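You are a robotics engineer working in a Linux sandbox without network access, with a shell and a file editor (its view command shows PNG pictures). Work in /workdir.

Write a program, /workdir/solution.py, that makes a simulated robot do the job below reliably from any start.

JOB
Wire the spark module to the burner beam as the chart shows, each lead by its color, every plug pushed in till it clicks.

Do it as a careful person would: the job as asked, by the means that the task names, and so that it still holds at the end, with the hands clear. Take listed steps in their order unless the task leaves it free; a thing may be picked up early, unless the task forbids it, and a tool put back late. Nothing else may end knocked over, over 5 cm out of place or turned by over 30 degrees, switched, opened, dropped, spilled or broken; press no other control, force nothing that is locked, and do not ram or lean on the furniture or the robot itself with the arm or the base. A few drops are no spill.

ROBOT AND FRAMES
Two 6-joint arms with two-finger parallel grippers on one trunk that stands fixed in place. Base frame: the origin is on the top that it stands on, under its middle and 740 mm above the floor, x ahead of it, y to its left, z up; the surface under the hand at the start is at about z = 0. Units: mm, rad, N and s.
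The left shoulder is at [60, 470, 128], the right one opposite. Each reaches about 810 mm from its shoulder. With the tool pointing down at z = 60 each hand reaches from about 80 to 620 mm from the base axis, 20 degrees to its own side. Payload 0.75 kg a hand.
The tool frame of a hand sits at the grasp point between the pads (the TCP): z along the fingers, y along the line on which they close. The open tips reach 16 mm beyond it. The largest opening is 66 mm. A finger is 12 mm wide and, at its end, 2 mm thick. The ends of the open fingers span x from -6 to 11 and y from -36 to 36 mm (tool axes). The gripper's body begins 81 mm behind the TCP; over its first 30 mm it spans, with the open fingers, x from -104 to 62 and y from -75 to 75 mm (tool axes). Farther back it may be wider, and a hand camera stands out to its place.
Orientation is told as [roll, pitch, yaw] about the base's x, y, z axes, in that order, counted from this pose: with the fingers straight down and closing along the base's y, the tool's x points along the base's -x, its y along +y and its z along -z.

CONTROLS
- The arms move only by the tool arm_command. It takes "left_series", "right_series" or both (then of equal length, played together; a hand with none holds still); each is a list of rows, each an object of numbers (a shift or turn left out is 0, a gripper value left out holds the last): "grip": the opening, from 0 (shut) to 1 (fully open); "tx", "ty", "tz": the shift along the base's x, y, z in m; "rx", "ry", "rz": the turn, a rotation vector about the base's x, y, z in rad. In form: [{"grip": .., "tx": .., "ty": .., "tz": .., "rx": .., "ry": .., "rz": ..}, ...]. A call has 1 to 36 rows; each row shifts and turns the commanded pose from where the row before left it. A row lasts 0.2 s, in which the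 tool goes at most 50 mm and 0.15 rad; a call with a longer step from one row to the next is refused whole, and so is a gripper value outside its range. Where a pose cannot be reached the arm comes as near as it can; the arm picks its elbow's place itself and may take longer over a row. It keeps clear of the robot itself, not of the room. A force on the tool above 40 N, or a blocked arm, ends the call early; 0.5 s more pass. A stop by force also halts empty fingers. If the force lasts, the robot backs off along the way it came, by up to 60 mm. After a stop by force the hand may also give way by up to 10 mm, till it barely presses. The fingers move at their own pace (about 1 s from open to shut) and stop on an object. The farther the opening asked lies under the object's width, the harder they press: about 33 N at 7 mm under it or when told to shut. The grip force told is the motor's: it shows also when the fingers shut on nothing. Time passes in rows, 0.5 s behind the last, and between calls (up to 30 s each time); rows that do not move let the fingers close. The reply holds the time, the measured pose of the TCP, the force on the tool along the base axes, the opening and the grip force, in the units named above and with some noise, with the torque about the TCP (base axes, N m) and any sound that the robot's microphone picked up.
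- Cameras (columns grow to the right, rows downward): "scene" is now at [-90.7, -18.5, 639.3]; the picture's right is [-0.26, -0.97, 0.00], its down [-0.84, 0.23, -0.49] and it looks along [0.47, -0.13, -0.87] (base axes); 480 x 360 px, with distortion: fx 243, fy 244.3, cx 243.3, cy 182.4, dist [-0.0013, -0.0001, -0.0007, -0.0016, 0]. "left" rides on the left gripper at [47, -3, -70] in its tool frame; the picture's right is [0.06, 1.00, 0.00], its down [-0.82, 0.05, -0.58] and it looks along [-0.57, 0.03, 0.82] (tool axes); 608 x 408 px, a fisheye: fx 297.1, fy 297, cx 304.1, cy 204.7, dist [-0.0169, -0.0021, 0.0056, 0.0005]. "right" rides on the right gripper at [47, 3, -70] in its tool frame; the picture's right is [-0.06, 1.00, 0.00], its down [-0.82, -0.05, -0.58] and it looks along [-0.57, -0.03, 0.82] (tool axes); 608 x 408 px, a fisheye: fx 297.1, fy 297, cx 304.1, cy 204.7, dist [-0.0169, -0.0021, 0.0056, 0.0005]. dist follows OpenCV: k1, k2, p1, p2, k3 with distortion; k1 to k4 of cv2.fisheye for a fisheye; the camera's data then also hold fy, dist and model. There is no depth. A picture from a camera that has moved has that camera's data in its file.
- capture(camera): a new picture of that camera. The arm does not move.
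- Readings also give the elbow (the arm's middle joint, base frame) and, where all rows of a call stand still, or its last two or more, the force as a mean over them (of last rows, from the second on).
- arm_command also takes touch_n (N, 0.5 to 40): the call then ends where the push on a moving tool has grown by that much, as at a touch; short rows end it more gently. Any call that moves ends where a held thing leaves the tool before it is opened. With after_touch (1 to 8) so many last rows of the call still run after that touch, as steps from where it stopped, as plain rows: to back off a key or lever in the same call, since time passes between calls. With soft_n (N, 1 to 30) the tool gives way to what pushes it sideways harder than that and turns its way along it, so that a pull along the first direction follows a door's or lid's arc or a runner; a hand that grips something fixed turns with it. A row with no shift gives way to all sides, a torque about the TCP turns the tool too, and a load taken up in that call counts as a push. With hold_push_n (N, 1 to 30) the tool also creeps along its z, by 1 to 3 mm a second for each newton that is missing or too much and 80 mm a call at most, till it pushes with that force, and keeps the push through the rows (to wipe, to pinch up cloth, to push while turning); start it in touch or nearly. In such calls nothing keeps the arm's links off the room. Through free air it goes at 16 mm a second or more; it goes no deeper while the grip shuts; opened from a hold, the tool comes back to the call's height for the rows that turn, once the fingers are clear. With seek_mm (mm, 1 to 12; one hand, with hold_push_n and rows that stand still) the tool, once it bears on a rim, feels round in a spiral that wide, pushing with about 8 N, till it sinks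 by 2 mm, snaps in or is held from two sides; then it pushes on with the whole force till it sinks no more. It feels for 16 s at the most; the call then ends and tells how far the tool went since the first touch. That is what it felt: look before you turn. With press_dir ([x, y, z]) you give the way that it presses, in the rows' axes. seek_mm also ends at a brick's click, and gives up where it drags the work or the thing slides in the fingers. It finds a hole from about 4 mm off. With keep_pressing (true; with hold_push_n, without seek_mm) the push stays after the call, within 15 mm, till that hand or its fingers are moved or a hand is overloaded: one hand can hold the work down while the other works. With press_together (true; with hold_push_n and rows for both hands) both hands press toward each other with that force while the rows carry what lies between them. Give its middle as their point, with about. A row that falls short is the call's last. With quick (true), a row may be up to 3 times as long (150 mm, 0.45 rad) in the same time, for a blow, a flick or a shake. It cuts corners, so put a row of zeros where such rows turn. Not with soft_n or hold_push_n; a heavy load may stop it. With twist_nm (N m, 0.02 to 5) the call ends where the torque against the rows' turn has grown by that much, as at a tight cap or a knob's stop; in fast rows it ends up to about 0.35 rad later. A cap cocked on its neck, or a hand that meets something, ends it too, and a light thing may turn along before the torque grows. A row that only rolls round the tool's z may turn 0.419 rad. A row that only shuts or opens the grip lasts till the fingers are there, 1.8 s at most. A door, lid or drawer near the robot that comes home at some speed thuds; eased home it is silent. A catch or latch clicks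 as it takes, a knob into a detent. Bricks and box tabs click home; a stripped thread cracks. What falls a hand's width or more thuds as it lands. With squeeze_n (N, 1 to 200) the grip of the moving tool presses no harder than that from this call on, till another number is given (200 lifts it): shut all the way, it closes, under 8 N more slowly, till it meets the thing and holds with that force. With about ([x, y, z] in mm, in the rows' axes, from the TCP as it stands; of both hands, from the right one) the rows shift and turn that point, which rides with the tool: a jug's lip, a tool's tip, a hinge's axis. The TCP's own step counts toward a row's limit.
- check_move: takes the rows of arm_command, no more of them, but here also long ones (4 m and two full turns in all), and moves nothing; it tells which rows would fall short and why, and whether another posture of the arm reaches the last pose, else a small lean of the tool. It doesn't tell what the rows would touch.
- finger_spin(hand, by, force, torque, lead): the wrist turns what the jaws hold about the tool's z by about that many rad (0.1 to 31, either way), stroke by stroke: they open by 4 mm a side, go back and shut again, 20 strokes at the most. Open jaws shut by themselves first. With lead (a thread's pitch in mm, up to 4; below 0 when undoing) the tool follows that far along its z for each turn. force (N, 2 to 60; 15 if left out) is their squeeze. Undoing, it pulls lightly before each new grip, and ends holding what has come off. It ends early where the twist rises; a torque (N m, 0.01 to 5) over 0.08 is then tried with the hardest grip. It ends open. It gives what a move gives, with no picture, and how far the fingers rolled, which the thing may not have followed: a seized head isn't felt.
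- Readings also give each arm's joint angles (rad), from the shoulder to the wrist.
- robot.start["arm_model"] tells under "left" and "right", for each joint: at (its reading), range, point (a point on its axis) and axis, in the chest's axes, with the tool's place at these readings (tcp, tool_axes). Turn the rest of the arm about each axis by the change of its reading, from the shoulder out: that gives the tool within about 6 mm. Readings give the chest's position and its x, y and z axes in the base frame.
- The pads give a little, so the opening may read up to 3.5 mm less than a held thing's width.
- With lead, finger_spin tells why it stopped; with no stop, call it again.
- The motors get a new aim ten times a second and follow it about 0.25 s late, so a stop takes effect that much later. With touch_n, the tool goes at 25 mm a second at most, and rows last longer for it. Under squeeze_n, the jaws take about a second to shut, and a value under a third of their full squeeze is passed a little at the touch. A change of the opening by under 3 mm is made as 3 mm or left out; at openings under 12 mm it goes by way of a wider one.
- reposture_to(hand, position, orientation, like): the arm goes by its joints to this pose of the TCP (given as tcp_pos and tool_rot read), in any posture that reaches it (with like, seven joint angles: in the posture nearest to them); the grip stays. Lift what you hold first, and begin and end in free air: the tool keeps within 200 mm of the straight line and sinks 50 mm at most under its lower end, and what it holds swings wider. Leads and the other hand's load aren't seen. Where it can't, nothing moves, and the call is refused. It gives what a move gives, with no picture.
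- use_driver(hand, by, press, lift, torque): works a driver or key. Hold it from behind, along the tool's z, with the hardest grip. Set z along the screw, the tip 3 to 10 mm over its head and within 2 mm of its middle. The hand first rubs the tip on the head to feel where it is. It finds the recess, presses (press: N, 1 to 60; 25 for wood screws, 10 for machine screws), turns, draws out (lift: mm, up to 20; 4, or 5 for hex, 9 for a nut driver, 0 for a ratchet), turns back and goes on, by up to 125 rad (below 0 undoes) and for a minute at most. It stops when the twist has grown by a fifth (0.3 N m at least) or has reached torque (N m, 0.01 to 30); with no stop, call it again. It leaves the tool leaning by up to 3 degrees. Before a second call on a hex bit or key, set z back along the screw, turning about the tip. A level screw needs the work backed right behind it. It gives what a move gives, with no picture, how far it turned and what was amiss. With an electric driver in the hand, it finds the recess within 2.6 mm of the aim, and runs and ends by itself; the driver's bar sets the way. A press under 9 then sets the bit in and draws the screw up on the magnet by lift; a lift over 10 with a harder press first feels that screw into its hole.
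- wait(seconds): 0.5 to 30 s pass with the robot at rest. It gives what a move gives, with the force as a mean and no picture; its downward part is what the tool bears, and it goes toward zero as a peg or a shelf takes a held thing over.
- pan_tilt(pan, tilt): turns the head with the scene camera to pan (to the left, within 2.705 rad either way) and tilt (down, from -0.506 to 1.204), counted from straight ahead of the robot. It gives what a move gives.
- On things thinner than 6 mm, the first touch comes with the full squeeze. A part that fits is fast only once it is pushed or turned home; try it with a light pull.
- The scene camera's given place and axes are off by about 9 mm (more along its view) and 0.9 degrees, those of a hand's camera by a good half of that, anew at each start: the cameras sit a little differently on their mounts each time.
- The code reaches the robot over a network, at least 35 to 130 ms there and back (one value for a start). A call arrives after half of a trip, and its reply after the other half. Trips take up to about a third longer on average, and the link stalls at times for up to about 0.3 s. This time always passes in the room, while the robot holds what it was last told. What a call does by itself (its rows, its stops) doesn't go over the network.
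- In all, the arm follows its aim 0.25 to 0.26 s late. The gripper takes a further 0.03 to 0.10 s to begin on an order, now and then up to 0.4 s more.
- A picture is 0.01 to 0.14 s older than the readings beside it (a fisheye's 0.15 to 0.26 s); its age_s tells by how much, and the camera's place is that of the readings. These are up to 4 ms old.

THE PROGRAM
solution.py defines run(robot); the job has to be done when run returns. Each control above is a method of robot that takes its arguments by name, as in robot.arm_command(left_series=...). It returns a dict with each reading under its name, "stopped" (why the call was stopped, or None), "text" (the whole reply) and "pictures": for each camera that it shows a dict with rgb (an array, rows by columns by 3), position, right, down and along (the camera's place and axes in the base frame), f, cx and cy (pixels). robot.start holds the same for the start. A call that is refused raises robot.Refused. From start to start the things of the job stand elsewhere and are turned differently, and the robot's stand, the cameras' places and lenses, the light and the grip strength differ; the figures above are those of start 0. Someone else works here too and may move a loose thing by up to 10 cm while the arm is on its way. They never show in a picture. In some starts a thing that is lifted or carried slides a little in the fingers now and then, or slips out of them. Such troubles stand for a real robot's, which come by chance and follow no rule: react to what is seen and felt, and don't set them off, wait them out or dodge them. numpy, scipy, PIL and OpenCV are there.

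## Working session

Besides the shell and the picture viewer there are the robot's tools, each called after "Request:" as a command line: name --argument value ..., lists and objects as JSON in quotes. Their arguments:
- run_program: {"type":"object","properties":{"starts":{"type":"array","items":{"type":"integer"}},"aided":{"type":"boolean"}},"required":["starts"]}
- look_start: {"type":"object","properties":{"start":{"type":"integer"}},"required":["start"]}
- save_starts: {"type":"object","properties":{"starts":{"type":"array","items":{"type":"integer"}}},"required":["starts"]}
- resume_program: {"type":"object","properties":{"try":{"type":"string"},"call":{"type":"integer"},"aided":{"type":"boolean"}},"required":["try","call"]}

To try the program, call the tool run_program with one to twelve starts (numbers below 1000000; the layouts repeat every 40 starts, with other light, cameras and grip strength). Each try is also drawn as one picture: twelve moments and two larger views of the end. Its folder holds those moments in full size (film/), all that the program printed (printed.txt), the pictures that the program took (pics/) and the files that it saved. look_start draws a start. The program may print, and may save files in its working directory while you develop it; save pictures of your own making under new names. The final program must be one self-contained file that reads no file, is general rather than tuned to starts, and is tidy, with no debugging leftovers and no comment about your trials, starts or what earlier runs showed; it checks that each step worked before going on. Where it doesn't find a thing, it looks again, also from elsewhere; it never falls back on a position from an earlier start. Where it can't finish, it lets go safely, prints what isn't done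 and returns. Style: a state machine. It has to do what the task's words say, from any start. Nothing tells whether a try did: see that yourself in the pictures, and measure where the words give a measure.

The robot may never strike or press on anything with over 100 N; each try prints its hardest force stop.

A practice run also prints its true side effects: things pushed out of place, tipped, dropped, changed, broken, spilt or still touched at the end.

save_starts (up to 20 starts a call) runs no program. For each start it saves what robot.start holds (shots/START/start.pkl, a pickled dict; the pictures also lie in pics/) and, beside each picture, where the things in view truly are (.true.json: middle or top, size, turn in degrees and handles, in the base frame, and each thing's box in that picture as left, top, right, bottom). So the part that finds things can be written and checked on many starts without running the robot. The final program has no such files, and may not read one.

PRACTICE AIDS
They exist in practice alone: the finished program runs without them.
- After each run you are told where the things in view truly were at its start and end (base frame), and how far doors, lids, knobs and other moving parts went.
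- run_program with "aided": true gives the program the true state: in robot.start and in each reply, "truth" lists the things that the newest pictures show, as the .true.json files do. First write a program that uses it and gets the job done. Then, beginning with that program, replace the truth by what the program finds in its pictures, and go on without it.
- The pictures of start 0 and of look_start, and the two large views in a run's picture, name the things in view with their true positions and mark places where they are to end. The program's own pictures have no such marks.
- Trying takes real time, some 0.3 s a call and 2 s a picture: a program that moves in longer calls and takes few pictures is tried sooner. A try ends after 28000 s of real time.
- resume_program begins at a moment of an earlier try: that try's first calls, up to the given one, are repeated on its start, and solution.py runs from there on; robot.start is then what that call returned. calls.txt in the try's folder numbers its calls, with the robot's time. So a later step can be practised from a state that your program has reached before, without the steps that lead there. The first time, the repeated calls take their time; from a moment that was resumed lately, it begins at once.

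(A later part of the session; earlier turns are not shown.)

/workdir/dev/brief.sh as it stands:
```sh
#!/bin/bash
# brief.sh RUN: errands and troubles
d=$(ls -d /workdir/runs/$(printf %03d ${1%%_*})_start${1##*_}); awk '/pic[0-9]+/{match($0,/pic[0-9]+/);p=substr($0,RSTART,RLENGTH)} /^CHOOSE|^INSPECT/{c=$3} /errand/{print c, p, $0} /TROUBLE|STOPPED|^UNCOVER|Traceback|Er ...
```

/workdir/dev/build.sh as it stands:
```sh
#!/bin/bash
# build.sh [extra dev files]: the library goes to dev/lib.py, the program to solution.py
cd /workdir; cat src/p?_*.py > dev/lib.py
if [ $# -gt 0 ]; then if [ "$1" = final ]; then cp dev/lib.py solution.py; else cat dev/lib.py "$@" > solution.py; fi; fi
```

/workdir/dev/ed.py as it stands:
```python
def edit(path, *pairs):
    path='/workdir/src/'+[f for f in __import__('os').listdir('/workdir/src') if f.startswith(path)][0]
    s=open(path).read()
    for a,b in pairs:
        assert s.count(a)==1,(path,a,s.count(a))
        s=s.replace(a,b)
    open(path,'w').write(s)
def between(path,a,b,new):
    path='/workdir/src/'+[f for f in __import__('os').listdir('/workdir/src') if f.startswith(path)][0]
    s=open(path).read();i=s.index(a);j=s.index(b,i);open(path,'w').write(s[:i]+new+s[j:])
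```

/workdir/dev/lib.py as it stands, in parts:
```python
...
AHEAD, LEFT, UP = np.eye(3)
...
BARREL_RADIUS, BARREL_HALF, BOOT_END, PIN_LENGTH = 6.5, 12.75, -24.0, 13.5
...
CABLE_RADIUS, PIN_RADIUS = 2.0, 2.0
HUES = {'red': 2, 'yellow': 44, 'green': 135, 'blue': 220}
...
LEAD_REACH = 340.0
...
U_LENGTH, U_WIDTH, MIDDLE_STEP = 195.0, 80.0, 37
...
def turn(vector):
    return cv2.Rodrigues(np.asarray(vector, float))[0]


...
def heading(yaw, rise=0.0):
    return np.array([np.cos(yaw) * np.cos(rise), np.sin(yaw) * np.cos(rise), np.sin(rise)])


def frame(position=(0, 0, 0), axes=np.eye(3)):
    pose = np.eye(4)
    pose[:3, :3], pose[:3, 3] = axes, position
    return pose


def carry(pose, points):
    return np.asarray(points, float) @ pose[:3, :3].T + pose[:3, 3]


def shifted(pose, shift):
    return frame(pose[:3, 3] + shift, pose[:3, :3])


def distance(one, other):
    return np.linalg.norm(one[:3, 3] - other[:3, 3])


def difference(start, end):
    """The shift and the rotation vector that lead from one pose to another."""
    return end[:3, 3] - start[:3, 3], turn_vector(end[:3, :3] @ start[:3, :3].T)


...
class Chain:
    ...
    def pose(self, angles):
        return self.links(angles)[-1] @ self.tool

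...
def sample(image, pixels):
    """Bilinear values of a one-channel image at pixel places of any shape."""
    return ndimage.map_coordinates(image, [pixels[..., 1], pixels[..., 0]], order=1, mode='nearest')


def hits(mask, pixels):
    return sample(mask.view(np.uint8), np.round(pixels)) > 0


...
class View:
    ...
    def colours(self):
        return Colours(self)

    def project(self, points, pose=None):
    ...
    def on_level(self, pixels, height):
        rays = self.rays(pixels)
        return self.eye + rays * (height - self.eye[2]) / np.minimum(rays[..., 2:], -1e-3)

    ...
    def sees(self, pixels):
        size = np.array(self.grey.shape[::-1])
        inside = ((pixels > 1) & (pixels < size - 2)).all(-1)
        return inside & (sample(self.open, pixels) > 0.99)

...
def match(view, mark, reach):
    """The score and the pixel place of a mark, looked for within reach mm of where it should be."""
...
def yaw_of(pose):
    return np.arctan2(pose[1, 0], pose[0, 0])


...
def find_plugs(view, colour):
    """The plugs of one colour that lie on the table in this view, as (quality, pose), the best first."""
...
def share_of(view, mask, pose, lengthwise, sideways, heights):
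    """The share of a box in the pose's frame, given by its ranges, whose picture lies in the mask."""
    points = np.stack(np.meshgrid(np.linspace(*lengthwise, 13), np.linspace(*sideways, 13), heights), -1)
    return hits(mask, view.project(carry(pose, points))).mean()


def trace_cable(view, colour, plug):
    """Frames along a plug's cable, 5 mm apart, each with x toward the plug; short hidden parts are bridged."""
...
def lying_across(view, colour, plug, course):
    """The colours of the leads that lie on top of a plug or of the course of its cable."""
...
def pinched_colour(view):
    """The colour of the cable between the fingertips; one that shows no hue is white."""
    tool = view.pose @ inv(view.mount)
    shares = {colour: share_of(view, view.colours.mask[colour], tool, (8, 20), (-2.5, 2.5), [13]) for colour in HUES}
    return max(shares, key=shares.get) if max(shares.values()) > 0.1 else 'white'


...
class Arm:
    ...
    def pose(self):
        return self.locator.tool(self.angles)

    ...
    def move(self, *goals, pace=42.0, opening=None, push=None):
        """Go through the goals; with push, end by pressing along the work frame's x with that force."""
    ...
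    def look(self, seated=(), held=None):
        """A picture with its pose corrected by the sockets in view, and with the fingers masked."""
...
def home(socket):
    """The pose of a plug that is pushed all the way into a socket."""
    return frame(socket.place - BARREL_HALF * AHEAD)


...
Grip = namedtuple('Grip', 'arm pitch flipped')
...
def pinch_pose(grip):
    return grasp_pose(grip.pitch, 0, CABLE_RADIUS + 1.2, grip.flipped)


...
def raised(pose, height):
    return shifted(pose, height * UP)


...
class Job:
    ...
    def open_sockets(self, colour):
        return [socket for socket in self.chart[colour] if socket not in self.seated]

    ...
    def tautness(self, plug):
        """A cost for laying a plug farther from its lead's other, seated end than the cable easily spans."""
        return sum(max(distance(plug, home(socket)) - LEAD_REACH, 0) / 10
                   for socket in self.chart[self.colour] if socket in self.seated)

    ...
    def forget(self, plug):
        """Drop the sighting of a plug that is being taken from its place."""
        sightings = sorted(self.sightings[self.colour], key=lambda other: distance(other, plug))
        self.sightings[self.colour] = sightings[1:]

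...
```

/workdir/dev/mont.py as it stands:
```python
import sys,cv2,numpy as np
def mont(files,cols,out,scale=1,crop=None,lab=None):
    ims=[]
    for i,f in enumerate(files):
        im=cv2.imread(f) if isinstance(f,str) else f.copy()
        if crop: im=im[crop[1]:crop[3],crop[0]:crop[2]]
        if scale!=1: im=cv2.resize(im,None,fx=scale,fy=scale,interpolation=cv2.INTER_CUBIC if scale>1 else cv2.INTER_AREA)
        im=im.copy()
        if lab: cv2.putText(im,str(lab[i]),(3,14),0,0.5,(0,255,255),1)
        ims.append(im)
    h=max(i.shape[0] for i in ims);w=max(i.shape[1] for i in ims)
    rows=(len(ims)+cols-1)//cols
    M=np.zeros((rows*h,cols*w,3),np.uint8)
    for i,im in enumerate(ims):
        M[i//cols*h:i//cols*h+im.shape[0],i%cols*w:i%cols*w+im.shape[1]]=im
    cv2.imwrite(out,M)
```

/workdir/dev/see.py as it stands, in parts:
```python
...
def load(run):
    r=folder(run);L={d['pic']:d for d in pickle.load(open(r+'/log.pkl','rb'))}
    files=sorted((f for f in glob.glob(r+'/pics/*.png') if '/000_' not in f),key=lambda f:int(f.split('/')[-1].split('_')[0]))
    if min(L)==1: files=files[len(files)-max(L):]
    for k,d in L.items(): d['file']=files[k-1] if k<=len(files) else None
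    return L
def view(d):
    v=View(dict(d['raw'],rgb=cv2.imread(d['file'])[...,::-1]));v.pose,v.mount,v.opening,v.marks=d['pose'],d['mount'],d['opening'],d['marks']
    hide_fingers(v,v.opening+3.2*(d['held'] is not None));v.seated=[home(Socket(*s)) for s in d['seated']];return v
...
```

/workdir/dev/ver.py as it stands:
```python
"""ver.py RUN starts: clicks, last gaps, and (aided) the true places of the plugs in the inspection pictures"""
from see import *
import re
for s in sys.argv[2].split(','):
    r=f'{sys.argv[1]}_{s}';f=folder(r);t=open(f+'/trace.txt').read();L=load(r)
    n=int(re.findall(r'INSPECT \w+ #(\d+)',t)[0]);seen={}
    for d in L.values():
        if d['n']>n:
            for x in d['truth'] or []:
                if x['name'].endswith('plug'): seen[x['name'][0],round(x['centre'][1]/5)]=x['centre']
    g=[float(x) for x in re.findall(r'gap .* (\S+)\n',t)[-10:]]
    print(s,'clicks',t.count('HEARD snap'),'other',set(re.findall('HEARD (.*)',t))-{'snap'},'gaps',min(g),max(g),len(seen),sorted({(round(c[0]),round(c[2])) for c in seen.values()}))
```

View /workdir/v/a.png

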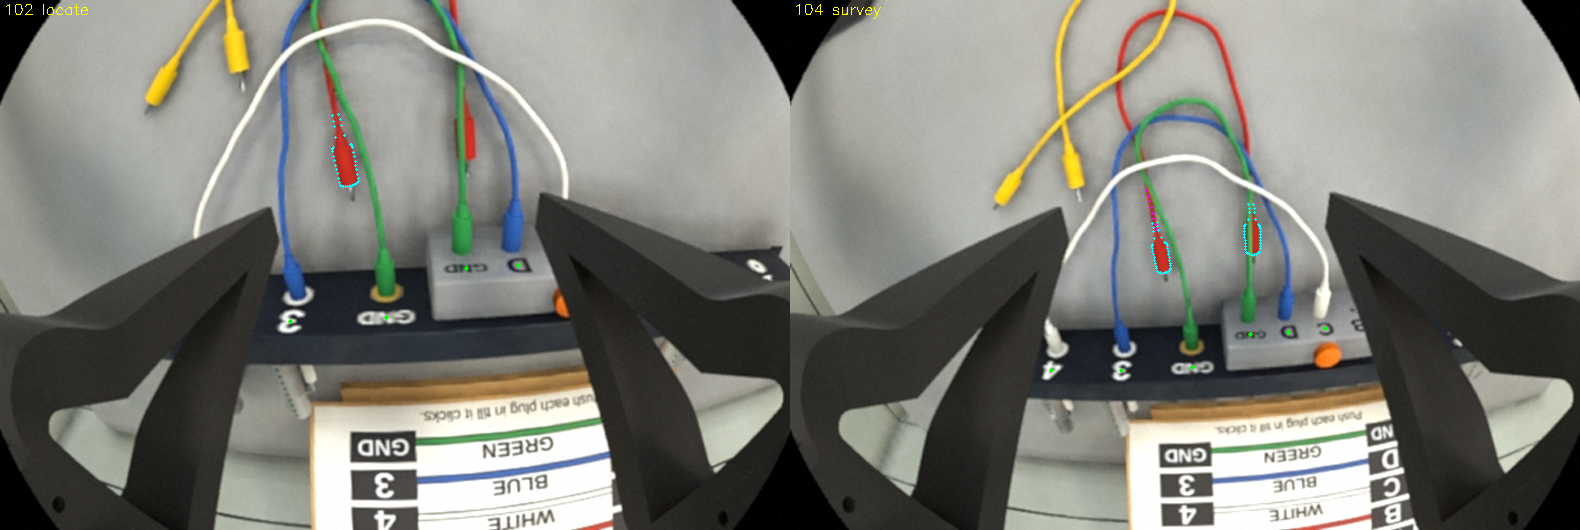

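```bash
cd /workdir/dev && cp -r ../src src_023 && cp lib.py lib023.py && python3 - <<'E'
from ed import edit,between
between('p3','def trace_cable','def without_specks','''def trace_cable(view, colour, plug):
    """Frames along a plug's cable, 5 mm apart, each with x toward the plug; hidden parts are bridged."""
    place, yaw = carry(plug, BOOT_END * AHEAD), yaw_of(plug)
    bends, foreign = np.linspace(-0.4, 0.4, 17), view.colours.foreign(colour)
    course, seen, doubt = [], 0, 0.0
    while len(course) < MIDDLE_STEP + 13 and doubt < 7:
        place[2] = max(place[2] - 0.5, CABLE_RADIUS)
        probes = place - np.array([heading(yaw + bend) for bend in bends])[:, None] * np.arange(3, 16, 3)[:, None]
        strength = np.minimum(sample(view.colours.field[colour], view.project(probes)), 2).mean(1)
        yaw += bends[(ndimage.gaussian_filter1d(strength, 1.5, mode='nearest') - 0.1 * np.abs(bends)).argmax()]
        place = place - 5 * heading(yaw)
        course.append(frame(place, turn(UP * yaw)))
        pixels = view.project(carry(course[-1], [0 * LEFT, 3 * LEFT, -3 * LEFT]))
        doubt += 0.3 if hits(foreign, pixels).any() else 1
        if view.sees(pixels)[0] and hits(view.colours.mask[colour], pixels)[0]:
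            seen, doubt = len(course), 0.0
    return course[:seen]


''')
between('p3','def pinched_colour','# ---------------------------------------------------------------- the chart','''def pinched_alone(view, colour):
    """Whether the cable between the fingertips shows this colour and no other; a white one shows no hue."""
    tool = view.pose @ inv(view.mount)
    shares = {hue: share_of(view, view.colours.mask[hue], tool, (8, 20), (-2.5, 2.5), [13]) for hue in HUES}
    return shares.pop(colour, 1) > 0.1 and max(shares.values()) < 0.25


def cables_beside(view, colour, spot, widths, aside=0.0):
    """How much of other cables, or of this one's other half, lies within each width of a spot, summed up."""
    points = np.mgrid[-14:14.1:2, -26:26.1:1, 0:1].reshape(3, -1).T
    pixels, across = view.project(carry(spot, points)), points[:, 1]
    taken = hits(view.colours.foreign(colour), pixels) | (hits(view.colours.mask[colour], pixels) & (abs(across) > 7))
    return sum(taken[abs(across - aside) <= width].mean() for width in widths)


def refit_cable(view, colour, spot):
    """The frame on the cable that this view shows closest to the spot; None if there is none."""
    pixels = np.argwhere(view.colours.mask[colour] & (view.open > 0))[:, ::-1]
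    points = carry(inv(spot), view.on_level(pixels, spot[2, 3]))[:, :2]
    points = points[(np.abs(points) < [13, 17]).all(1)]
    nearest = min(points, key=np.linalg.norm, default=(0, 0))
    along, across = points[np.abs(points[:, 1] - nearest[1]) < 5 + 0.4 * np.abs(points[:, 0] - nearest[0])].T
    if len(along) < 60 or np.ptp(along) < 6:
        return None
    slope, offset = np.polyfit(along, across, 1)
    return spot @ frame(offset * LEFT, turn(UP * np.clip(slope, -0.4, 0.4)))


''')
edit('p5',
("ERRANDS_PER_LEAD = 24\n","ERRANDS_PER_LEAD, MOST_SETBACKS = 40, 80\n"),
("(60 if self.chart else 3)","(MOST_SETBACKS if self.chart else 3)"),
("""        return any(self.open_sockets(other) for other in self.under.get(colour, ()))
""","""        \"\"\"Whether a lead has to wait for a loose one on top of it; of two interwoven leads, neither waits.\"\"\"
        return any(self.open_sockets(other) and colour not in self.under.get(other, ())
                   for other in self.under.get(colour, ()))
"""),
("""        foreign, options = view.colours.foreign(self.colour), []
        for step, spot in enumerate(course):
""","""        options = []
        for step, spot in enumerate(course):
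"""),
("""                crowding = sum(share_of(view, foreign, spot, (-14, 14), (-side, side), [0]) for side in (10, 17, 25))
""","""                crowding = cables_beside(view, self.colour, spot, (10, 17, 25))
"""),
("(-U_LENGTH, 12))]","(-U_LENGTH, 20))]"),
("""        spot = min((spot @ frame(aside * LEFT) for aside in (0, 7, -7)),
                   key=lambda spot: share_of(view, view.colours.foreign(self.colour), spot, (-10, 10), (-22, 22), [0]))
        for height in (4, 2, 0.5, -1):
            arm.move(raised(spot @ pinch_pose(pinch.grip), height), pace=12)
""","""        aside = min((0, 3.5, -3.5), key=lambda aside: cables_beside(view, self.colour, spot, (11, 16), aside))
        for height in (4, 2, 0.5, -1):
            arm.move(spot @ frame([0, aside, height]) @ pinch_pose(pinch.grip), pace=12, opening=18.0)
"""),
("pinched_colour(arm.look(self.seated)) != self.colour:","not pinched_alone(arm.look(self.seated), self.colour):"),
("+ self.tautness(shifted(plug, shift)), shift)","+ self.hindrance(plug, shift), shift)"),
("""    def tautness(self, plug):
        \"\"\"A cost for laying a plug farther from its lead's other, seated end than the cable easily spans.\"\"\"
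        return sum(max(distance(plug, home(socket)) - LEAD_REACH, 0) / 10
                   for socket in self.chart[self.colour] if socket in self.seated)
""","""    def hindrance(self, plug, shift):
        \"\"\"A cost for shifting a plug toward its lead's other end if that is loose, or far from it if it is seated.\"\"\"
        aways = [other[:3, 3] - plug[:3, 3] for other in self.sightings_besides(plug)]
        return (sum(shift @ away / (2 * away @ away + 1) for away in aways)
                + sum(max(distance(shifted(plug, shift), home(socket)) - LEAD_REACH, 0) / 10
                      for socket in self.chart[self.colour] if socket in self.seated))
"""),
("""    def forget(self, plug):
        \"\"\"Drop the sighting of a plug that is being taken from its place.\"\"\"
        sightings = sorted(self.sightings[self.colour], key=lambda other: distance(other, plug))
        self.sightings[self.colour] = sightings[1:]
""","""    def sightings_besides(self, plug):
        return sorted(self.sightings[self.colour], key=lambda other: distance(other, plug))[1:]
"""),
("""        self.forget(plug)
        self.sightings[self.colour].append(shifted(plug, shift))
""","""        self.sightings[self.colour] = self.sightings_besides(plug) + [shifted(plug, shift)]
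"""),
("        self.forget(self.plug)\n","        self.sightings[self.colour] = self.sightings_besides(self.plug)\n"),
("min(plug[0, 3], -130), plug[1, 3])","min(plug[0, 3], -130 if self.setbacks < 2 else -50), plug[1, 3])"),
)
E
cd .. && dev/build.sh && cd dev && cat > h6.py <<'E'
from see import *
import os,lib023 as old
dl=[];dd=[]
for f in sorted(glob.glob('/workdir/runs/02[23]_start*')):
    r=os.path.basename(f);r=f"{int(r[:3])}_{r.split('start')[1]}"
    for k,d in load(r).items():
        if not d['file'] or not d.get('courses') or (r=='23_667' and k>140): continue
        v=view(d);c=d['colour'];ps=[p for q,p in find_plugs(v,c)][:2];a=set();b=set();la=[];lb=[]
        for p in ps:
            o=old.trace_cable(v,c,p);n=trace_cable(v,c,p);a|=lying_across(v,c,p,o);b|=lying_across(v,c,p,n);la.append(len(o));lb.append(len(n))
            dd+=[cables_beside(v,c,s,(10,17,25))-sum(share_of(v,v.colours.foreign(c),s,(-14,14),(-w,w),[0]) for w in (10,17,25)) for s in n[31:43:4]]
        if a!=b or la!=lb: print(r,k,c,la,a or '','->',lb,b or '')
print('extra crowding',np.percentile(dd,[10,50,90,97,100]).round(2)*10)
E
python3 h6.py
```

```text
22_204 21 white [38, 32] {'yellow'} -> [38, 50] {'yellow'}
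23_133 36 white [17, 50] {'yellow'} -> [30, 50] {'yellow'}
23_501 101 red [7, 0]  -> [50, 0] {'blue', 'white', 'yellow'}
23_501 104 red [8]  -> [50] {'blue', 'white', 'yellow'}
extra crowding [0.  0.  0.  0.4 4.2]
```

```bash
cd /workdir/dev && cat > h7.py <<'E'
from see import *
import os,lib023 as old
dd=[];A=[]
for f in sorted(glob.glob('/workdir/runs/02[23]_start*')):
    r=os.path.basename(f);r=f"{int(r[:3])}_{r.split('start')[1]}"
    for k,d in load(r).items():
        if not d['file'] or d['state'] not in('shift','uncover'): continue
        c=d['colour']
        if d['opening']<5:
            if not pinched_alone(view(d),c): print('  refuse',r,k,c,end=';')
        if not 24<d['opening']<28: continue
        v=view(d);tool=raised(v.pose@inv(v.mount),-45)
        s=max((tool@inv(pinch_pose(Grip(None,p,False))) for p in (.2,.55)),key=lambda s:s[2,2]);s=frame([s[0,3],s[1,3],2],turn(UP*yaw_of(s)))
        o,n=old.refit_cable(v,c,s),refit_cable(v,c,s)
        if o is None or n is None: print('\n',r,k,c,o is None,n is None);continue
        sh,ro=difference(o,n);dd.append(np.linalg.norm(sh))
        A.append(min((0,3.5,-3.5),key=lambda a:cables_beside(v,c,n,(11,16),a)))
        if dd[-1]>1 or abs(ro[2])>.1: print('\n',r,k,c,(inv(s)@o)[1,3].round(1),(inv(s)@n)[1,3].round(1),ro[2].round(2),A[-1],end=' ')
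print('\n',len(dd),np.percentile(dd,[50,90]),Counter(A))
E
python3 h7.py; cd ..; dev/build.sh dev/debug.py; awk 'length>120{print FILENAME": "FNR": "length}' src/p*.py
```

```text
  refuse 22_204 117 white;  refuse 22_491 48 blue;
 23_543 95 green 7.1 -1.0 0.0 -3.5 
 23_543 101 green 6.4 0.4 0.06 -3.5 
 23_543 115 green 3.9 -2.4 0.12 -3.5 
 23_543 153 green 5.4 1.1 0.14 -3.5 
 23_543 160 green 4.2 0.5 -0.35 -3.5   refuse 23_585 58 green;  refuse 23_667 134 blue;  refuse 23_667 139 blue;  refuse 23_667 144 blue;  refuse 23_667 152 blue;  refuse 23_667 157 blue;  refuse 23_667 162 blue;  refuse 23_667 167 blue;  refuse 23_667 183 blue;  refuse 23_667 191 blue;  refuse 23_667 198 blue;  refuse 23_667 217 blue;  refuse 23_667 224 blue;  refuse 23_667 231 blue;
 129 [0. 0.] Counter({0: 104, 3.5: 14, -3.5: 11})
```

Request:
run_program --starts '[667,707,543,583,501,541,460,204,122,378]' --aided true

```text
start 667: the program ran to its end; ended at 878 s after 496 calls; force stops 0; side effects: none; picture: runs/024_start667/film.png
truly, at the start (base frame, mm): red lead middle [312.0, -6.0, 4.0]; red plug middle [433.0, -32.0, 6.0], turned -121.0 degrees; red plug middle [391.0, -100.0, 6.0], turned -121.0 degrees; yellow lead middle [346.0, -323.0, 3.0]; yellow plug middle [470.0, -329.0, 7.0], turned -112.0 degrees; yellow plug middle [440.0, -403.0, 7.0], turned -112.0 degrees; blue lead middle [277.0, 53.0, 3.0]; blue plug middle [391.0, 103.0, 7.0], turned -86.0 degrees; blue plug middle [396.0, 24.0, 7.0], turned -88.0 degrees; white lead middle [353.0, -138.0, 3.0]; white plug middle [473.0, -167.0, 7.0], turned -122.0 degrees; white plug middle [431.0, -234.0, 7.0], turned -122.0 degrees; green lead middle [323.0, 247.0, 3.0]; green plug middle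 [444.0, 273.0, 7.0], turned -97.0 degrees; green plug middle [434.0, 193.0, 7.0], turned -97.0 degrees
truly, at the end (base frame, mm): red lead middle [388.0, 96.0, 15.0]; red plug middle [509.0, 195.0, 32.0], turned -90.0 degrees; red plug middle [477.0, -16.0, 32.0], turned -90.0 degrees; yellow lead middle [380.0, 83.0, 17.0]; yellow plug middle [509.0, 115.0, 32.0], turned -90.0 degrees; yellow plug middle [477.0, 18.0, 32.0], turned -90.0 degrees; blue lead middle [382.0, -170.0, 15.0]; blue plug middle [477.0, -84.0, 32.0], turned -90.0 degrees; blue plug middle [509.0, -235.0, 32.0], turned -90.0 degrees; white lead middle [396.0, -184.0, 16.0]; white plug middle [477.0, -50.0, 32.0], turned -90.0 degrees; white plug middle [509.0, -305.0, 32.0], turned -90.0 degrees; green lead middle [380.0, -162.0, 17.0]; green plug middle [477.0, -118.0, 32.0], turned -90.0 degrees; green plug middle [509.0, -170.0, 32.0], turned -90.0 degrees
All leads are plugged in as the chart shows.
calls 496 pics 159 sim 878.2 real 1418 red:4 white:3 UNCOVER:2 PUSH:10 blue:3 SHIFT:4 yellow:3 green:5 LAY_DOWN:1

start 707: the program ran to its end; ended at 895 s after 495 calls; force stops 0; side effects: none; picture: runs/024_start707/film.png
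truly, at the start (base frame, mm): red lead middle [312.0, -6.0, 4.0]; red plug middle [433.0, -32.0, 6.0], turned -121.0 degrees; red plug middle [391.0, -100.0, 6.0], turned -121.0 degrees; yellow lead middle [346.0, -323.0, 3.0]; yellow plug middle [470.0, -329.0, 7.0], turned -112.0 degrees; yellow plug middle [440.0, -403.0, 7.0], turned -112.0 degrees; blue lead middle [277.0, 53.0, 3.0]; blue plug middle [391.0, 103.0, 7.0], turned -86.0 degrees; blue plug middle [396.0, 24.0, 7.0], turned -88.0 degrees; white lead middle [353.0, -138.0, 3.0]; white plug middle [473.0, -167.0, 7.0], turned -122.0 degrees; white plug middle [431.0, -234.0, 7.0], turned -122.0 degrees; green lead middle [323.0, 247.0, 3.0]; green plug middle [444.0, 273.0, 7.0], turned -97.0 degrees; green plug middle [434.0, 193.0, 7.0], turned -97.0 degrees
truly, at the end (base frame, mm): red lead middle [388.0, 97.0, 15.0]; red plug middle [509.0, 195.0, 32.0], turned -90.0 degrees; red plug middle [477.0, -16.0, 32.0], turned -90.0 degrees; yellow lead middle [380.0, 81.0, 17.0]; yellow plug middle [509.0, 115.0, 32.0], turned -90.0 degrees; yellow plug middle [477.0, 18.0, 32.0], turned -90.0 degrees; blue lead middle [382.0, -166.0, 22.0]; blue plug middle [477.0, -84.0, 32.0], turned -90.0 degrees; blue plug middle [509.0, -235.0, 32.0], turned -90.0 degrees; white lead middle [402.0, -170.0, 25.0]; white plug middle [477.0, -50.0, 32.0], turned -90.0 degrees; white plug middle [508.0, -305.0, 32.0], turned -91.0 degrees; green lead middle [380.0, -166.0, 20.0]; green plug middle [477.0, -118.0, 32.0], turned -90.0 degrees; green plug middle [509.0, -170.0, 32.0], turned -90.0 degrees
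ALIGN: the red plug has shifted too far in the fingers
All leads are plugged in as the chart shows.
calls 495 pics 159 sim 895.3 real 1419 red:4 white:3 UNCOVER:1 PUSH:10 blue:4 SHIFT:4 RECOVER:1 yellow:3 green:4 LAY_DOWN:1

start 543: the program ran to its end; ended at 822 s after 466 calls; force stops 0; side effects: none; picture: runs/024_start543/film.png
truly, at the start (base frame, mm): red lead middle [317.0, -33.0, 3.0]; red plug middle [435.0, 2.0, 7.0], turned -92.0 degrees; red plug middle [432.0, -78.0, 7.0], turned -92.0 degrees; yellow lead middle [325.0, -235.0, 3.0]; yellow plug middle [441.0, -192.0, 7.0], turned -89.0 degrees; yellow plug middle [442.0, -272.0, 7.0], turned -89.0 degrees; blue lead middle [313.0, 89.0, 4.0]; blue plug middle [431.0, 126.0, 7.0], turned -90.0 degrees; blue plug middle [429.0, 46.0, 6.0], turned -92.0 degrees; white lead middle [261.0, -183.0, 4.0]; white plug middle [382.0, -158.0, 7.0], turned -98.0 degrees; white plug middle [373.0, -238.0, 6.0], turned -97.0 degrees; green lead middle [316.0, 177.0, 4.0]; green plug middle [410.0, 261.0, 7.0], turned -63.0 degrees; green plug middle [437.0, 185.0, 6.0], turned -68.0 degrees
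truly, at the end (base frame, mm): red lead middle [388.0, 92.0, 15.0]; red plug middle [509.0, 195.0, 32.0], turned -89.0 degrees; red plug middle [477.0, -16.0, 32.0], turned -90.0 degrees; yellow lead middle [379.0, 76.0, 16.0]; yellow plug middle [509.0, 115.0, 32.0], turned -90.0 degrees; yellow plug middle [477.0, 18.0, 32.0], turned -90.0 degrees; blue lead middle [381.0, -165.0, 17.0]; blue plug middle [509.0, -235.0, 32.0], turned -90.0 degrees; white lead middle [396.0, -183.0, 15.0]; white plug middle [509.0, -305.0, 32.0], turned -90.0 degrees; green lead middle [379.0, -152.0, 15.0]
All leads are plugged in as the chart shows.
calls 466 pics 151 sim 821.5 real 1409 red:2 PUSH:10 white:2 blue:4 yellow:3 SHIFT:4 green:5 UNCOVER:1

start 583: the program ran to its end; ended at 861 s after 461 calls; force stops 0; side effects: none; picture: runs/024_start583/film.png
truly, at the start (base frame, mm): red lead middle [317.0, -33.0, 3.0]; red plug middle [435.0, 2.0, 7.0], turned -92.0 degrees; red plug middle [432.0, -78.0, 7.0], turned -92.0 degrees; yellow lead middle [325.0, -235.0, 3.0]; yellow plug middle [441.0, -192.0, 7.0], turned -89.0 degrees; yellow plug middle [442.0, -272.0, 7.0], turned -89.0 degrees; blue lead middle [313.0, 89.0, 4.0]; blue plug middle [431.0, 126.0, 7.0], turned -90.0 degrees; blue plug middle [429.0, 46.0, 6.0], turned -92.0 degrees; white lead middle [261.0, -183.0, 4.0]; white plug middle [382.0, -158.0, 7.0], turned -98.0 degrees; white plug middle [373.0, -238.0, 6.0], turned -97.0 degrees; green lead middle [316.0, 177.0, 4.0]; green plug middle [410.0, 261.0, 7.0], turned -63.0 degrees; green plug middle [437.0, 185.0, 6.0], turned -68.0 degrees
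truly, at the end (base frame, mm): red lead middle [388.0, 97.0, 16.0]; red plug middle [509.0, 195.0, 32.0], turned -90.0 degrees; red plug middle [477.0, -16.0, 32.0], turned -90.0 degrees; yellow lead middle [378.0, 71.0, 18.0]; yellow plug middle [509.0, 115.0, 32.0], turned -90.0 degrees; yellow plug middle [477.0, 18.0, 32.0], turned -90.0 degrees; blue lead middle [381.0, -169.0, 18.0]; blue plug middle [477.0, -84.0, 32.0], turned -90.0 degrees; blue plug middle [509.0, -235.0, 32.0], turned -90.0 degrees; white lead middle [396.0, -184.0, 15.0]; white plug middle [477.0, -50.0, 32.0], turned -90.0 degrees; white plug middle [509.0, -305.0, 32.0], turned -90.0 degrees; green lead middle [379.0, -155.0, 15.0]; green plug middle [477.0, -118.0, 32.0], turned -90.0 degrees; green plug middle [509.0, -170.0, 32.0], turned -90.0 degrees
SHIFT: the fingers have not closed on the blue cable alone
All leads are plugged in as the chart shows.
calls 461 pics 148 sim 860.7 real 1430 red:2 PUSH:10 white:2 blue:5 yellow:3 SHIFT:5 green:4 RECOVER:1

start 501: the program ran to its end; ended at 849 s after 475 calls; force stops 0; side effects: none; picture: runs/024_start501/film.png
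truly, at the start (base frame, mm): red lead middle [311.0, -163.0, 3.0]; red plug middle [420.0, -112.0, 7.0], turned -86.0 degrees; red plug middle [435.0, -191.0, 7.0], turned -86.0 degrees; yellow lead middle [279.0, -273.0, 4.0]; yellow plug middle [402.0, -281.0, 7.0], turned -110.0 degrees; yellow plug middle [371.0, -353.0, 7.0], turned -115.0 degrees; blue lead middle [220.0, 97.0, 3.0]; blue plug middle [344.0, 101.0, 7.0], turned -107.0 degrees; blue plug middle [320.0, 24.0, 7.0], turned -107.0 degrees; white lead middle [258.0, -199.0, 5.0]; white plug middle [379.0, -156.0, 6.0], turned -83.0 degrees; white plug middle [370.0, -225.0, 7.0], turned -81.0 degrees; green lead middle [367.0, 293.0, 3.0]; green plug middle [488.0, 316.0, 7.0], turned -98.0 degrees; green plug middle [477.0, 236.0, 7.0], turned -98.0 degrees
truly, at the end (base frame, mm): red lead middle [387.0, 96.0, 18.0]; red plug middle [509.0, 195.0, 32.0], turned -90.0 degrees; red plug middle [477.0, -16.0, 32.0], turned -90.0 degrees; yellow lead middle [380.0, 79.0, 15.0]; yellow plug middle [509.0, 115.0, 32.0], turned -90.0 degrees; yellow plug middle [477.0, 18.0, 32.0], turned -90.0 degrees; blue lead middle [382.0, -169.0, 14.0]; blue plug middle [477.0, -84.0, 32.0], turned -90.0 degrees; blue plug middle [509.0, -235.0, 32.0], turned -90.0 degrees; white lead middle [396.0, -180.0, 18.0]; white plug middle [477.0, -50.0, 32.0], turned -90.0 degrees; white plug middle [509.0, -305.0, 32.0], turned -90.0 degrees; green lead middle [380.0, -163.0, 17.0]; green plug middle [477.0, -118.0, 32.0], turned -90.0 degrees; green plug middle [509.0, -170.0, 32.0], turned -90.0 degrees
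All leads are plugged in as the chart shows.
calls 475 pics 154 sim 849.5 real 1418 white:5 red:4 blue:2 PUSH:10 yellow:3 SHIFT:4 LAY_DOWN:2 green:4

start 541: the program ran to its end; ended at 882 s after 468 calls; force stops 0; side effects: none; picture: runs/024_start541/film.png
truly, at the start (base frame, mm): red lead middle [311.0, -163.0, 3.0]; red plug middle [420.0, -112.0, 7.0], turned -86.0 degrees; red plug middle [435.0, -191.0, 7.0], turned -86.0 degrees; yellow lead middle [279.0, -273.0, 4.0]; yellow plug middle [402.0, -281.0, 7.0], turned -110.0 degrees; yellow plug middle [371.0, -353.0, 7.0], turned -115.0 degrees; blue lead middle [220.0, 97.0, 3.0]; blue plug middle [344.0, 101.0, 7.0], turned -107.0 degrees; blue plug middle [320.0, 24.0, 7.0], turned -107.0 degrees; white lead middle [258.0, -199.0, 5.0]; white plug middle [379.0, -156.0, 6.0], turned -83.0 degrees; white plug middle [370.0, -225.0, 7.0], turned -81.0 degrees; green lead middle [367.0, 293.0, 3.0]; green plug middle [488.0, 316.0, 7.0], turned -98.0 degrees; green plug middle [477.0, 236.0, 7.0], turned -98.0 degrees
truly, at the end (base frame, mm): red lead middle [388.0, 96.0, 18.0]; red plug middle [509.0, 195.0, 32.0], turned -90.0 degrees; red plug middle [477.0, -16.0, 32.0], turned -90.0 degrees; yellow lead middle [380.0, 81.0, 15.0]; yellow plug middle [509.0, 115.0, 32.0], turned -90.0 degrees; yellow plug middle [477.0, 18.0, 32.0], turned -90.0 degrees; blue lead middle [382.0, -169.0, 13.0]; blue plug middle [509.0, -235.0, 32.0], turned -90.0 degrees; white lead middle [395.0, -182.0, 18.0]; white plug middle [477.0, -50.0, 32.0], turned -90.0 degrees; white plug middle [509.0, -305.0, 32.0], turned -90.0 degrees; green lead middle [380.0, -163.0, 17.0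]
All leads are plugged in as the chart shows.
calls 468 pics 150 sim 881.9 real 1434 white:5 red:5 blue:2 PUSH:10 yellow:3 SHIFT:4 LAY_DOWN:1 UNCOVER:1 green:3

start 460: the program ran to its end; ended at 813 s after 459 calls; force stops 0; side effects: none; picture: runs/024_start460/film.png
truly, at the start (base frame, mm): red lead middle [316.0, -66.0, 3.0]; red plug middle [434.0, -29.0, 7.0], turned -91.0 degrees; red plug middle [432.0, -109.0, 7.0], turned -92.0 degrees; yellow lead middle [284.0, -254.0, 3.0]; yellow plug middle [406.0, -268.0, 7.0], turned -115.0 degrees; yellow plug middle [372.0, -340.0, 7.0], turned -115.0 degrees; blue lead middle [192.0, -57.0, 4.0]; blue plug middle [288.0, 28.0, 7.0], turned -64.0 degrees; blue plug middle [309.0, -49.0, 7.0], turned -66.0 degrees; white lead middle [211.0, -137.0, 4.0]; white plug middle [331.0, -126.0, 6.0], turned -102.0 degrees; white plug middle [319.0, -202.0, 7.0], turned -103.0 degrees; green lead middle [333.0, 272.0, 3.0]; green plug middle [456.0, 281.0, 7.0], turned -105.0 degrees; green plug middle [436.0, 203.0, 7.0], turned -105.0 degrees
truly, at the end (base frame, mm): red lead middle [388.0, 91.0, 16.0]; red plug middle [509.0, 195.0, 32.0], turned -90.0 degrees; red plug middle [477.0, -16.0, 32.0], turned -91.0 degrees; yellow lead middle [379.0, 79.0, 16.0]; yellow plug middle [509.0, 115.0, 32.0], turned -90.0 degrees; yellow plug middle [477.0, 18.0, 32.0], turned -90.0 degrees; blue lead middle [382.0, -159.0, 14.0]; blue plug middle [477.0, -84.0, 32.0], turned -90.0 degrees; blue plug middle [509.0, -235.0, 32.0], turned -90.0 degrees; white lead middle [395.0, -182.0, 18.0]; white plug middle [477.0, -50.0, 32.0], turned -90.0 degrees; white plug middle [509.0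, -305.0, 32.0], turned -90.0 degrees; green lead middle [380.0, -164.0, 18.0]; green plug middle [477.0, -118.0, 32.0], turned -90.0 degrees; green plug middle [509.0, -170.0, 32.0], turned -90.0 degrees
All leads are plugged in as the chart shows.
calls 459 pics 149 sim 813.4 real 1407 red:2 PUSH:10 white:4 blue:3 SHIFT:4 yellow:4 UNCOVER:1 green:3

start 204: the program ran to its end; ended at 787 s after 451 calls; force stops 0; side effects: none; picture: runs/024_start204/film.png
truly, at the start (base frame, mm): red lead middle [286.0, -51.0, 3.0]; red plug middle [396.0, 8.0, 7.0], turned -81.0 degrees; red plug middle [407.0, -71.0, 7.0], turned -82.0 degrees; yellow lead middle [235.0, -261.0, 4.0]; yellow plug middle [358.0, -273.0, 7.0], turned -115.0 degrees; yellow plug middle [325.0, -347.0, 6.0], turned -115.0 degrees; blue lead middle [201.0, 0.0, 4.0]; blue plug middle [328.0, 32.0, 7.0], turned -94.0 degrees; blue plug middle [305.0, -58.0, 7.0], turned -94.0 degrees; white lead middle [251.0, -241.0, 4.0]; white plug middle [326.0, -142.0, 7.0], turned -55.0 degrees; white plug middle [368.0, -208.0, 6.0], turned -55.0 degrees; green lead middle [253.0, 160.0, 3.0]; green plug middle [325.0, 261.0, 7.0], turned -54.0 degrees; green plug middle [372.0, 195.0, 7.0], turned -54.0 degrees
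truly, at the end (base frame, mm): red lead middle [388.0, 97.0, 16.0]; red plug middle [509.0, 195.0, 32.0], turned -90.0 degrees; red plug middle [477.0, -16.0, 32.0], turned -90.0 degrees; yellow lead middle [379.0, 81.0, 17.0]; yellow plug middle [509.0, 115.0, 32.0], turned -90.0 degrees; yellow plug middle [477.0, 18.0, 32.0], turned -90.0 degrees; blue lead middle [436.0, -124.0, 30.0]; blue plug middle [509.0, -235.0, 32.0], turned -90.0 degrees; white lead middle [398.0, -186.0, 17.0]; white plug middle [477.0, -50.0, 32.0], turned -90.0 degrees; white plug middle [509.0, -305.0, 32.0], turned -90.0 degrees; green lead middle [380.0, -163.0, 16.0]; green plug middle [477.0, -118.0, 32.0], turned -90.0 degrees; green plug middle [509.0, -170.0, 32.0], turned -90.0 degrees
UNCOVER: the white plug is not to be made out
All leads are plugged in as the chart shows.
calls 451 pics 146 sim 787.2 real 1377 red:4 white:4 blue:3 PUSH:10 UNCOVER:2 SHIFT:3 yellow:3 RECOVER:1 green:3

start 122: the program ran to its end; ended at 859 s after 454 calls; force stops 0; side effects: none; picture: runs/024_start122/film.png
truly, at the start (base frame, mm): red lead middle [274.0, -12.0, 4.0]; red plug middle [397.0, -12.0, 7.0], turned -108.0 degrees; red plug middle [372.0, -88.0, 7.0], turned -109.0 degrees; yellow lead middle [223.0, -262.0, 3.0]; yellow plug middle [352.0, -272.0, 7.0], turned -118.0 degrees; yellow plug middle [308.0, -342.0, 7.0], turned -105.0 degrees; blue lead middle [334.0, 52.0, 3.0]; blue plug middle [430.0, 129.0, 7.0], turned -70.0 degrees; blue plug middle [457.0, 54.0, 7.0], turned -70.0 degrees; white lead middle [252.0, -219.0, 4.0]; white plug middle [343.0, -136.0, 6.0], turned -68.0 degrees; white plug middle [375.0, -210.0, 6.0],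 turned -67.0 degrees; green lead middle [207.0, 141.0, 3.0]; green plug middle [322.0, 187.0, 7.0], turned -87.0 degrees; green plug middle [326.0, 107.0, 7.0], turned -87.0 degrees
truly, at the end (base frame, mm): red lead middle [388.0, 96.0, 15.0]; red plug middle [509.0, 195.0, 32.0], turned -89.0 degrees; red plug middle [477.0, -16.0, 32.0], turned -90.0 degrees; yellow lead middle [380.0, 83.0, 16.0]; yellow plug middle [509.0, 115.0, 32.0], turned -90.0 degrees; yellow plug middle [477.0, 18.0, 32.0], turned -90.0 degrees; blue lead middle [382.0, -171.0, 13.0]; blue plug middle [477.0, -84.0, 32.0], turned -90.0 degrees; blue plug middle [509.0, -235.0, 32.0], turned -90.0 degrees; white lead middle [396.0, -188.0, 19.0]; white plug middle [477.0, -50.0, 32.0], turned -89.0 degrees; white plug middle [509.0, -305.0, 32.0], turned -90.0 degrees; green lead middle [397.0, -184.0, 19.0]; green plug middle [477.0, -118.0, 32.0], turned -90.0 degrees; green plug middle [509.0, -170.0, 32.0], turned -90.0 degrees
All leads are plugged in as the chart shows.
calls 454 pics 143 sim 859.0 real 1397 red:2 PUSH:10 white:4 blue:3 SHIFT:4 green:3 yellow:4 UNCOVER:1

start 378: the program ran to its end; ended at 791 s after 432 calls; force stops 0; side effects: none; picture: runs/024_start378/film.png
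truly, at the start (base frame, mm): red lead middle [269.0, -7.0, 4.0]; red plug middle [393.0, 0.0, 7.0], turned -104.0 degrees; red plug middle [369.0, -78.0, 7.0], turned -103.0 degrees; yellow lead middle [292.0, -285.0, 4.0]; yellow plug middle [417.0, -296.0, 6.0], turned -110.0 degrees; yellow plug middle [381.0, -367.0, 6.0], turned -118.0 degrees; blue lead middle [310.0, 51.0, 3.0]; blue plug middle [396.0, 142.0, 7.0], turned -60.0 degrees; blue plug middle [431.0, 69.0, 7.0], turned -63.0 degrees; white lead middle [266.0, -243.0, 4.0]; white plug middle [345.0, -149.0, 7.0], turned -57.0 degrees; white plug middle [387.0, -215.0, 7.0], turned -61.0 degrees; green lead middle [341.0, 171.0, 3.0]; green plug middle [430.0, 257.0, 7.0], turned -65.0 degrees; green plug middle [464.0, 184.0, 7.0], turned -65.0 degrees
truly, at the end (base frame, mm): red lead middle [388.0, 97.0, 15.0]; red plug middle [509.0, 195.0, 32.0], turned -90.0 degrees; red plug middle [477.0, -16.0, 32.0], turned -90.0 degrees; yellow lead middle [380.0, 81.0, 16.0]; yellow plug middle [509.0, 115.0, 32.0], turned -90.0 degrees; yellow plug middle [477.0, 18.0, 32.0], turned -89.0 degrees; blue lead middle [382.0, -169.0, 15.0]; blue plug middle [477.0, -84.0, 32.0], turned -90.0 degrees; blue plug middle [509.0, -235.0, 32.0], turned -90.0 degrees; white lead middle [395.0, -182.0, 21.0]; white plug middle [477.0, -50.0, 32.0], turned -90.0 degrees; white plug middle [509.0, -305.0, 32.0], turned -90.0 degrees; green lead middle [379.0, -160.0, 16.0]; green plug middle [477.0, -118.0, 32.0], turned -90.0 degrees; green plug middle [509.0, -170.0, 32.0], turned -90.0 degrees
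All leads are plugged in as the chart shows.
calls 432 pics 140 sim 790.7 real 1377 red:2 PUSH:11 white:4 blue:3 SHIFT:4 green:3 yellow:3
```

```bash
cd /workdir/dev && python3 ver.py 24 667,707,543,583,501,541,460,204,122,378 | cut -c1-200; cat > seq.py <<'E'
import glob,re,sys
for f in sorted(glob.glob(f'/workdir/runs/{sys.argv[1]}_*/trace.txt'),key=lambda f:int(f.split('start')[1].split('/')[0])%40):
    n=int(f.split('start')[1].split('/')[0]);out=[];cur=None
    for l in open(f):
        m=re.match(r'([A-Z_]+) (\w+) #(\d+)',l)
        if m:
            if m[1]=='SURVEY': cur=[m[2][0],set()];out.append(cur)
            elif m[1] in('SHIFT','UNCOVER','LAY_DOWN','RELEASE','RECOVER','RESEAT'): out.append({'SHIFT':'S','UNCOVER':'U','LAY_DOWN':'L','RELEASE':'+','RECOVER':'!','RESEAT':'R'}[m[1]])
        m=re.match(r'\s+across \w+ (\{.*\})',l)
        if m: cur[1]|={c[0] for c in eval(m[1])}
        m=re.search(r'HEARD (\w+)',l)
        if m and m[1]!='snap': out.append(f'[{m[1]}]')
    s='';last=None
    for o in out:
        if isinstance(o,str): s+=o
        else:
            s+=(' '+o[0] if o[0]!=last else '')+('<'+''.join(sorted(o[1]))+'>' if o[1] else '');last=o[0]
    print(n%40,n,s[:130])
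E
python3 seq.py 024; ./brief.sh 24_204 | grep -v 'HEARD' | head -14 | cut -c1-120; grep -B12 'shifted too far' ../runs/024_start707/trace.txt | sed 's/  */ /g' | cut -c1-150
```

```text
667 clicks 10 other set() gaps -1.1 -0.1 10 [(477, 32), (509, 32)]
707 clicks 10 other set() gaps -0.6 -0.3 10 [(477, 32), (508, 32), (509, 32)]
543 clicks 10 other set() gaps -1.0 -0.3 10 [(477, 32), (509, 32)]
583 clicks 10 other set() gaps -1.1 -0.2 10 [(477, 32), (509, 32)]
501 clicks 10 other set() gaps -0.9 -0.0 10 [(477, 32), (509, 32)]
541 clicks 10 other set() gaps -0.7 0.1 10 [(477, 32), (509, 32)]
460 clicks 10 other set() gaps -0.8 0.0 10 [(477, 32), (509, 32)]
204 clicks 10 other set() gaps -1.0 0.3 10 [(477, 32), (509, 32)]
122 clicks 10 other set() gaps -0.6 -0.0 10 [(477, 32), (509, 32)]
378 clicks 10 other set() gaps -0.7 0.2 10 [(477, 32), (509, 32)]
2 122  r++ w<y> b<r>S++ gS++ y<w>S+U+ w<bg>S++
4 204  r<b> w<y> b+U+ rS++ y<w>S++ w+U!+ gS++
18 378  r++ w<y> b<r>S++ g<r>S++ y<w>S++ w<bg>S++
20 460  r++ w<b> b<w>S++ w<b>S++ ySU++ gS++
21 501  w<y> r<w> b++ y<w>S++ w<b>S+L+ r<bw>S++ gSL++
21 541  w<y> r<w> b++ y<w>S++ w<b>S+L+ r<bw>SU++ gS++
23 543  r++ w++ b<gr> y<w>S++ g<br>S<b>SU++ b<ry>S++
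23 583  r++ w++ b<gr> y<w>S++ g<br>S<b>S++ b<gry>S!<gr>S++
27 707  r<b> wU++ b<r>S<r>S++ r+!+ yS++ gSL++
27 667  r<b> wU++ b<r>S++ r<bw>S++ yS++ gSL+U+
#47 pic23 errand right 0.5 False [-183.4 -6.9 4.3] y-3.6 -> ('beam', '3') [ 19.2 -185. 32. ] y0.0 roll 0.00
 pic31 UNCOVER blue #78 sim 131 real 289
#94 pic35 errand right 0.5 False [-209.7 35.4 3.5] y87.0 -> ('module', 'D') [-12.8 -34. 32. ] y0.0 roll 0.00
#123 pic46 errand haul red right 0.55 True 37 [-247.6 -74.7 2. ] y-76.3 -> [-110. 29.8 6.5] y0.0
#142 pic50 errand left 0.5 False [-95. 48. 5.1] y1.1 -> ('beam', '1') [ 19.2 245. 32. ] y0.0 roll 0.00
#171 pic58 errand right 0.5 False [-115.2 4.8 5.6] y-60.9 r-0.0 -> ('module', 'B') [-12.8 34. 32. ] y0.0 roll 0.00
#201 pic69 errand haul yellow right 0.2 False 37 [-324.3 -176.8 2. ] y60.2 -> [-110. -10.5 6.5] y-22.9
#221 pic73 errand left 0.5 False [-98.3 19.1 6.1] y-23.2 r-0.0 -> ('beam', '2') [ 19.2 165. 32. ] y0.0 roll 0.00
#254 pic83 errand left 0.5 False [-123.6 -39.6 5.5] y-54.9 r-0.0 -> ('module', 'A') [-12.8 68. 32. ] y0.0 roll 0.00
#283 pic93 errand right 0.5 False [-195.2 -134.8 5.6] y-50.4 r-0.0 -> ('beam', '4') [ 19.2 -255. 32. ] y0.0 roll 0.00
#311 pic101 errand right 0.5 False [-159.9 -84.2 4.8] y-52.4 -> ('module', 'C') [-12.8 0. 32. ] y0.0 roll 0.00
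 pic104 UNCOVER white #319 sim 558 real 1042
 pic105 TROUBLE the white plug is not to be made out
#325 pic106 errand right 0.4 False [-158.1 -77.8 4.5] y34.4 -> ('module', 'C') [-12.8 0. 32. ] y0.0 roll 0.00
 #263 r mv [-44.1 35.8 42.9] err [-0.2 0.2 0.6] rot [-0. 0.1 -0. ] F [-5.8 -6.7 1.3] w 12.1 st 0.00
 #264 pic87 r marks 2 jump [ 0. -0.4 -0.3] cpu 0.4
 refit red [-41.1 33.8 32.1] y-0.9 r3.4 d [-1.3 -0.2 0.2] T[509.0, 195.0, 32.0] y0 r0 T[463.0, -15.0, 27.0] y-9 r-13
 pin [-13.9 -0.1 -0.1] held [ 1.3 -2.1 11.7] vs first [-3.4 -2.1 -0.2] [ 2.5 -1.6 4.5]
 #265 r mv [-34.6 35.7 43. ] err [-8.2 1.3 -1.5] rot [-0.3 0.9 -0.2] F [-20.7 -20.6 3.4] w 12.1 st 0.00
 #266 pic88 r marks 2 jump [-0.1 0.2 0.1] cpu 0.4
 refit red [-39.3 35.3 30.5] y-2.1 r3.7 d [-0.9 -0.4 0.3] T[509.0, 195.0, 32.0] y0 r0 T[464.0, -14.0, 25.0] y-10 r-12
 pin [-12.2 1. -1.5] held [ 1. -2.2 11.6] vs first [-3.6 -2.2 -0.3] [ 2.8 -1.9 5. ]
 #267 r mv [-44.8 35.8 42.8] err [ 0.9 -0.5 1.2] rot [ 0.2 -0.1 0.1] F [ -9.7 -12.8 0.5] w 12.0 st 0.00
 #268 pic89 r marks 2 jump [ 0. -0.1 -0.1] cpu 0.4
 refit red [-33.8 34.2 33.3] y-3.5 r-10.7 d [5.4 0.3 0.7] T[509.0, 195.0, 32.0] y0 r0 T[463.0, -15.0, 28.0] y-8 r-9
 pin [-8.1 -1.3 -3.6] held [-4. -2. 14.] vs first [-8.7 -2. 2.1] [3.7 8.9 8.6]
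 TROUBLE the red plug has shifted too far in the fingers
```

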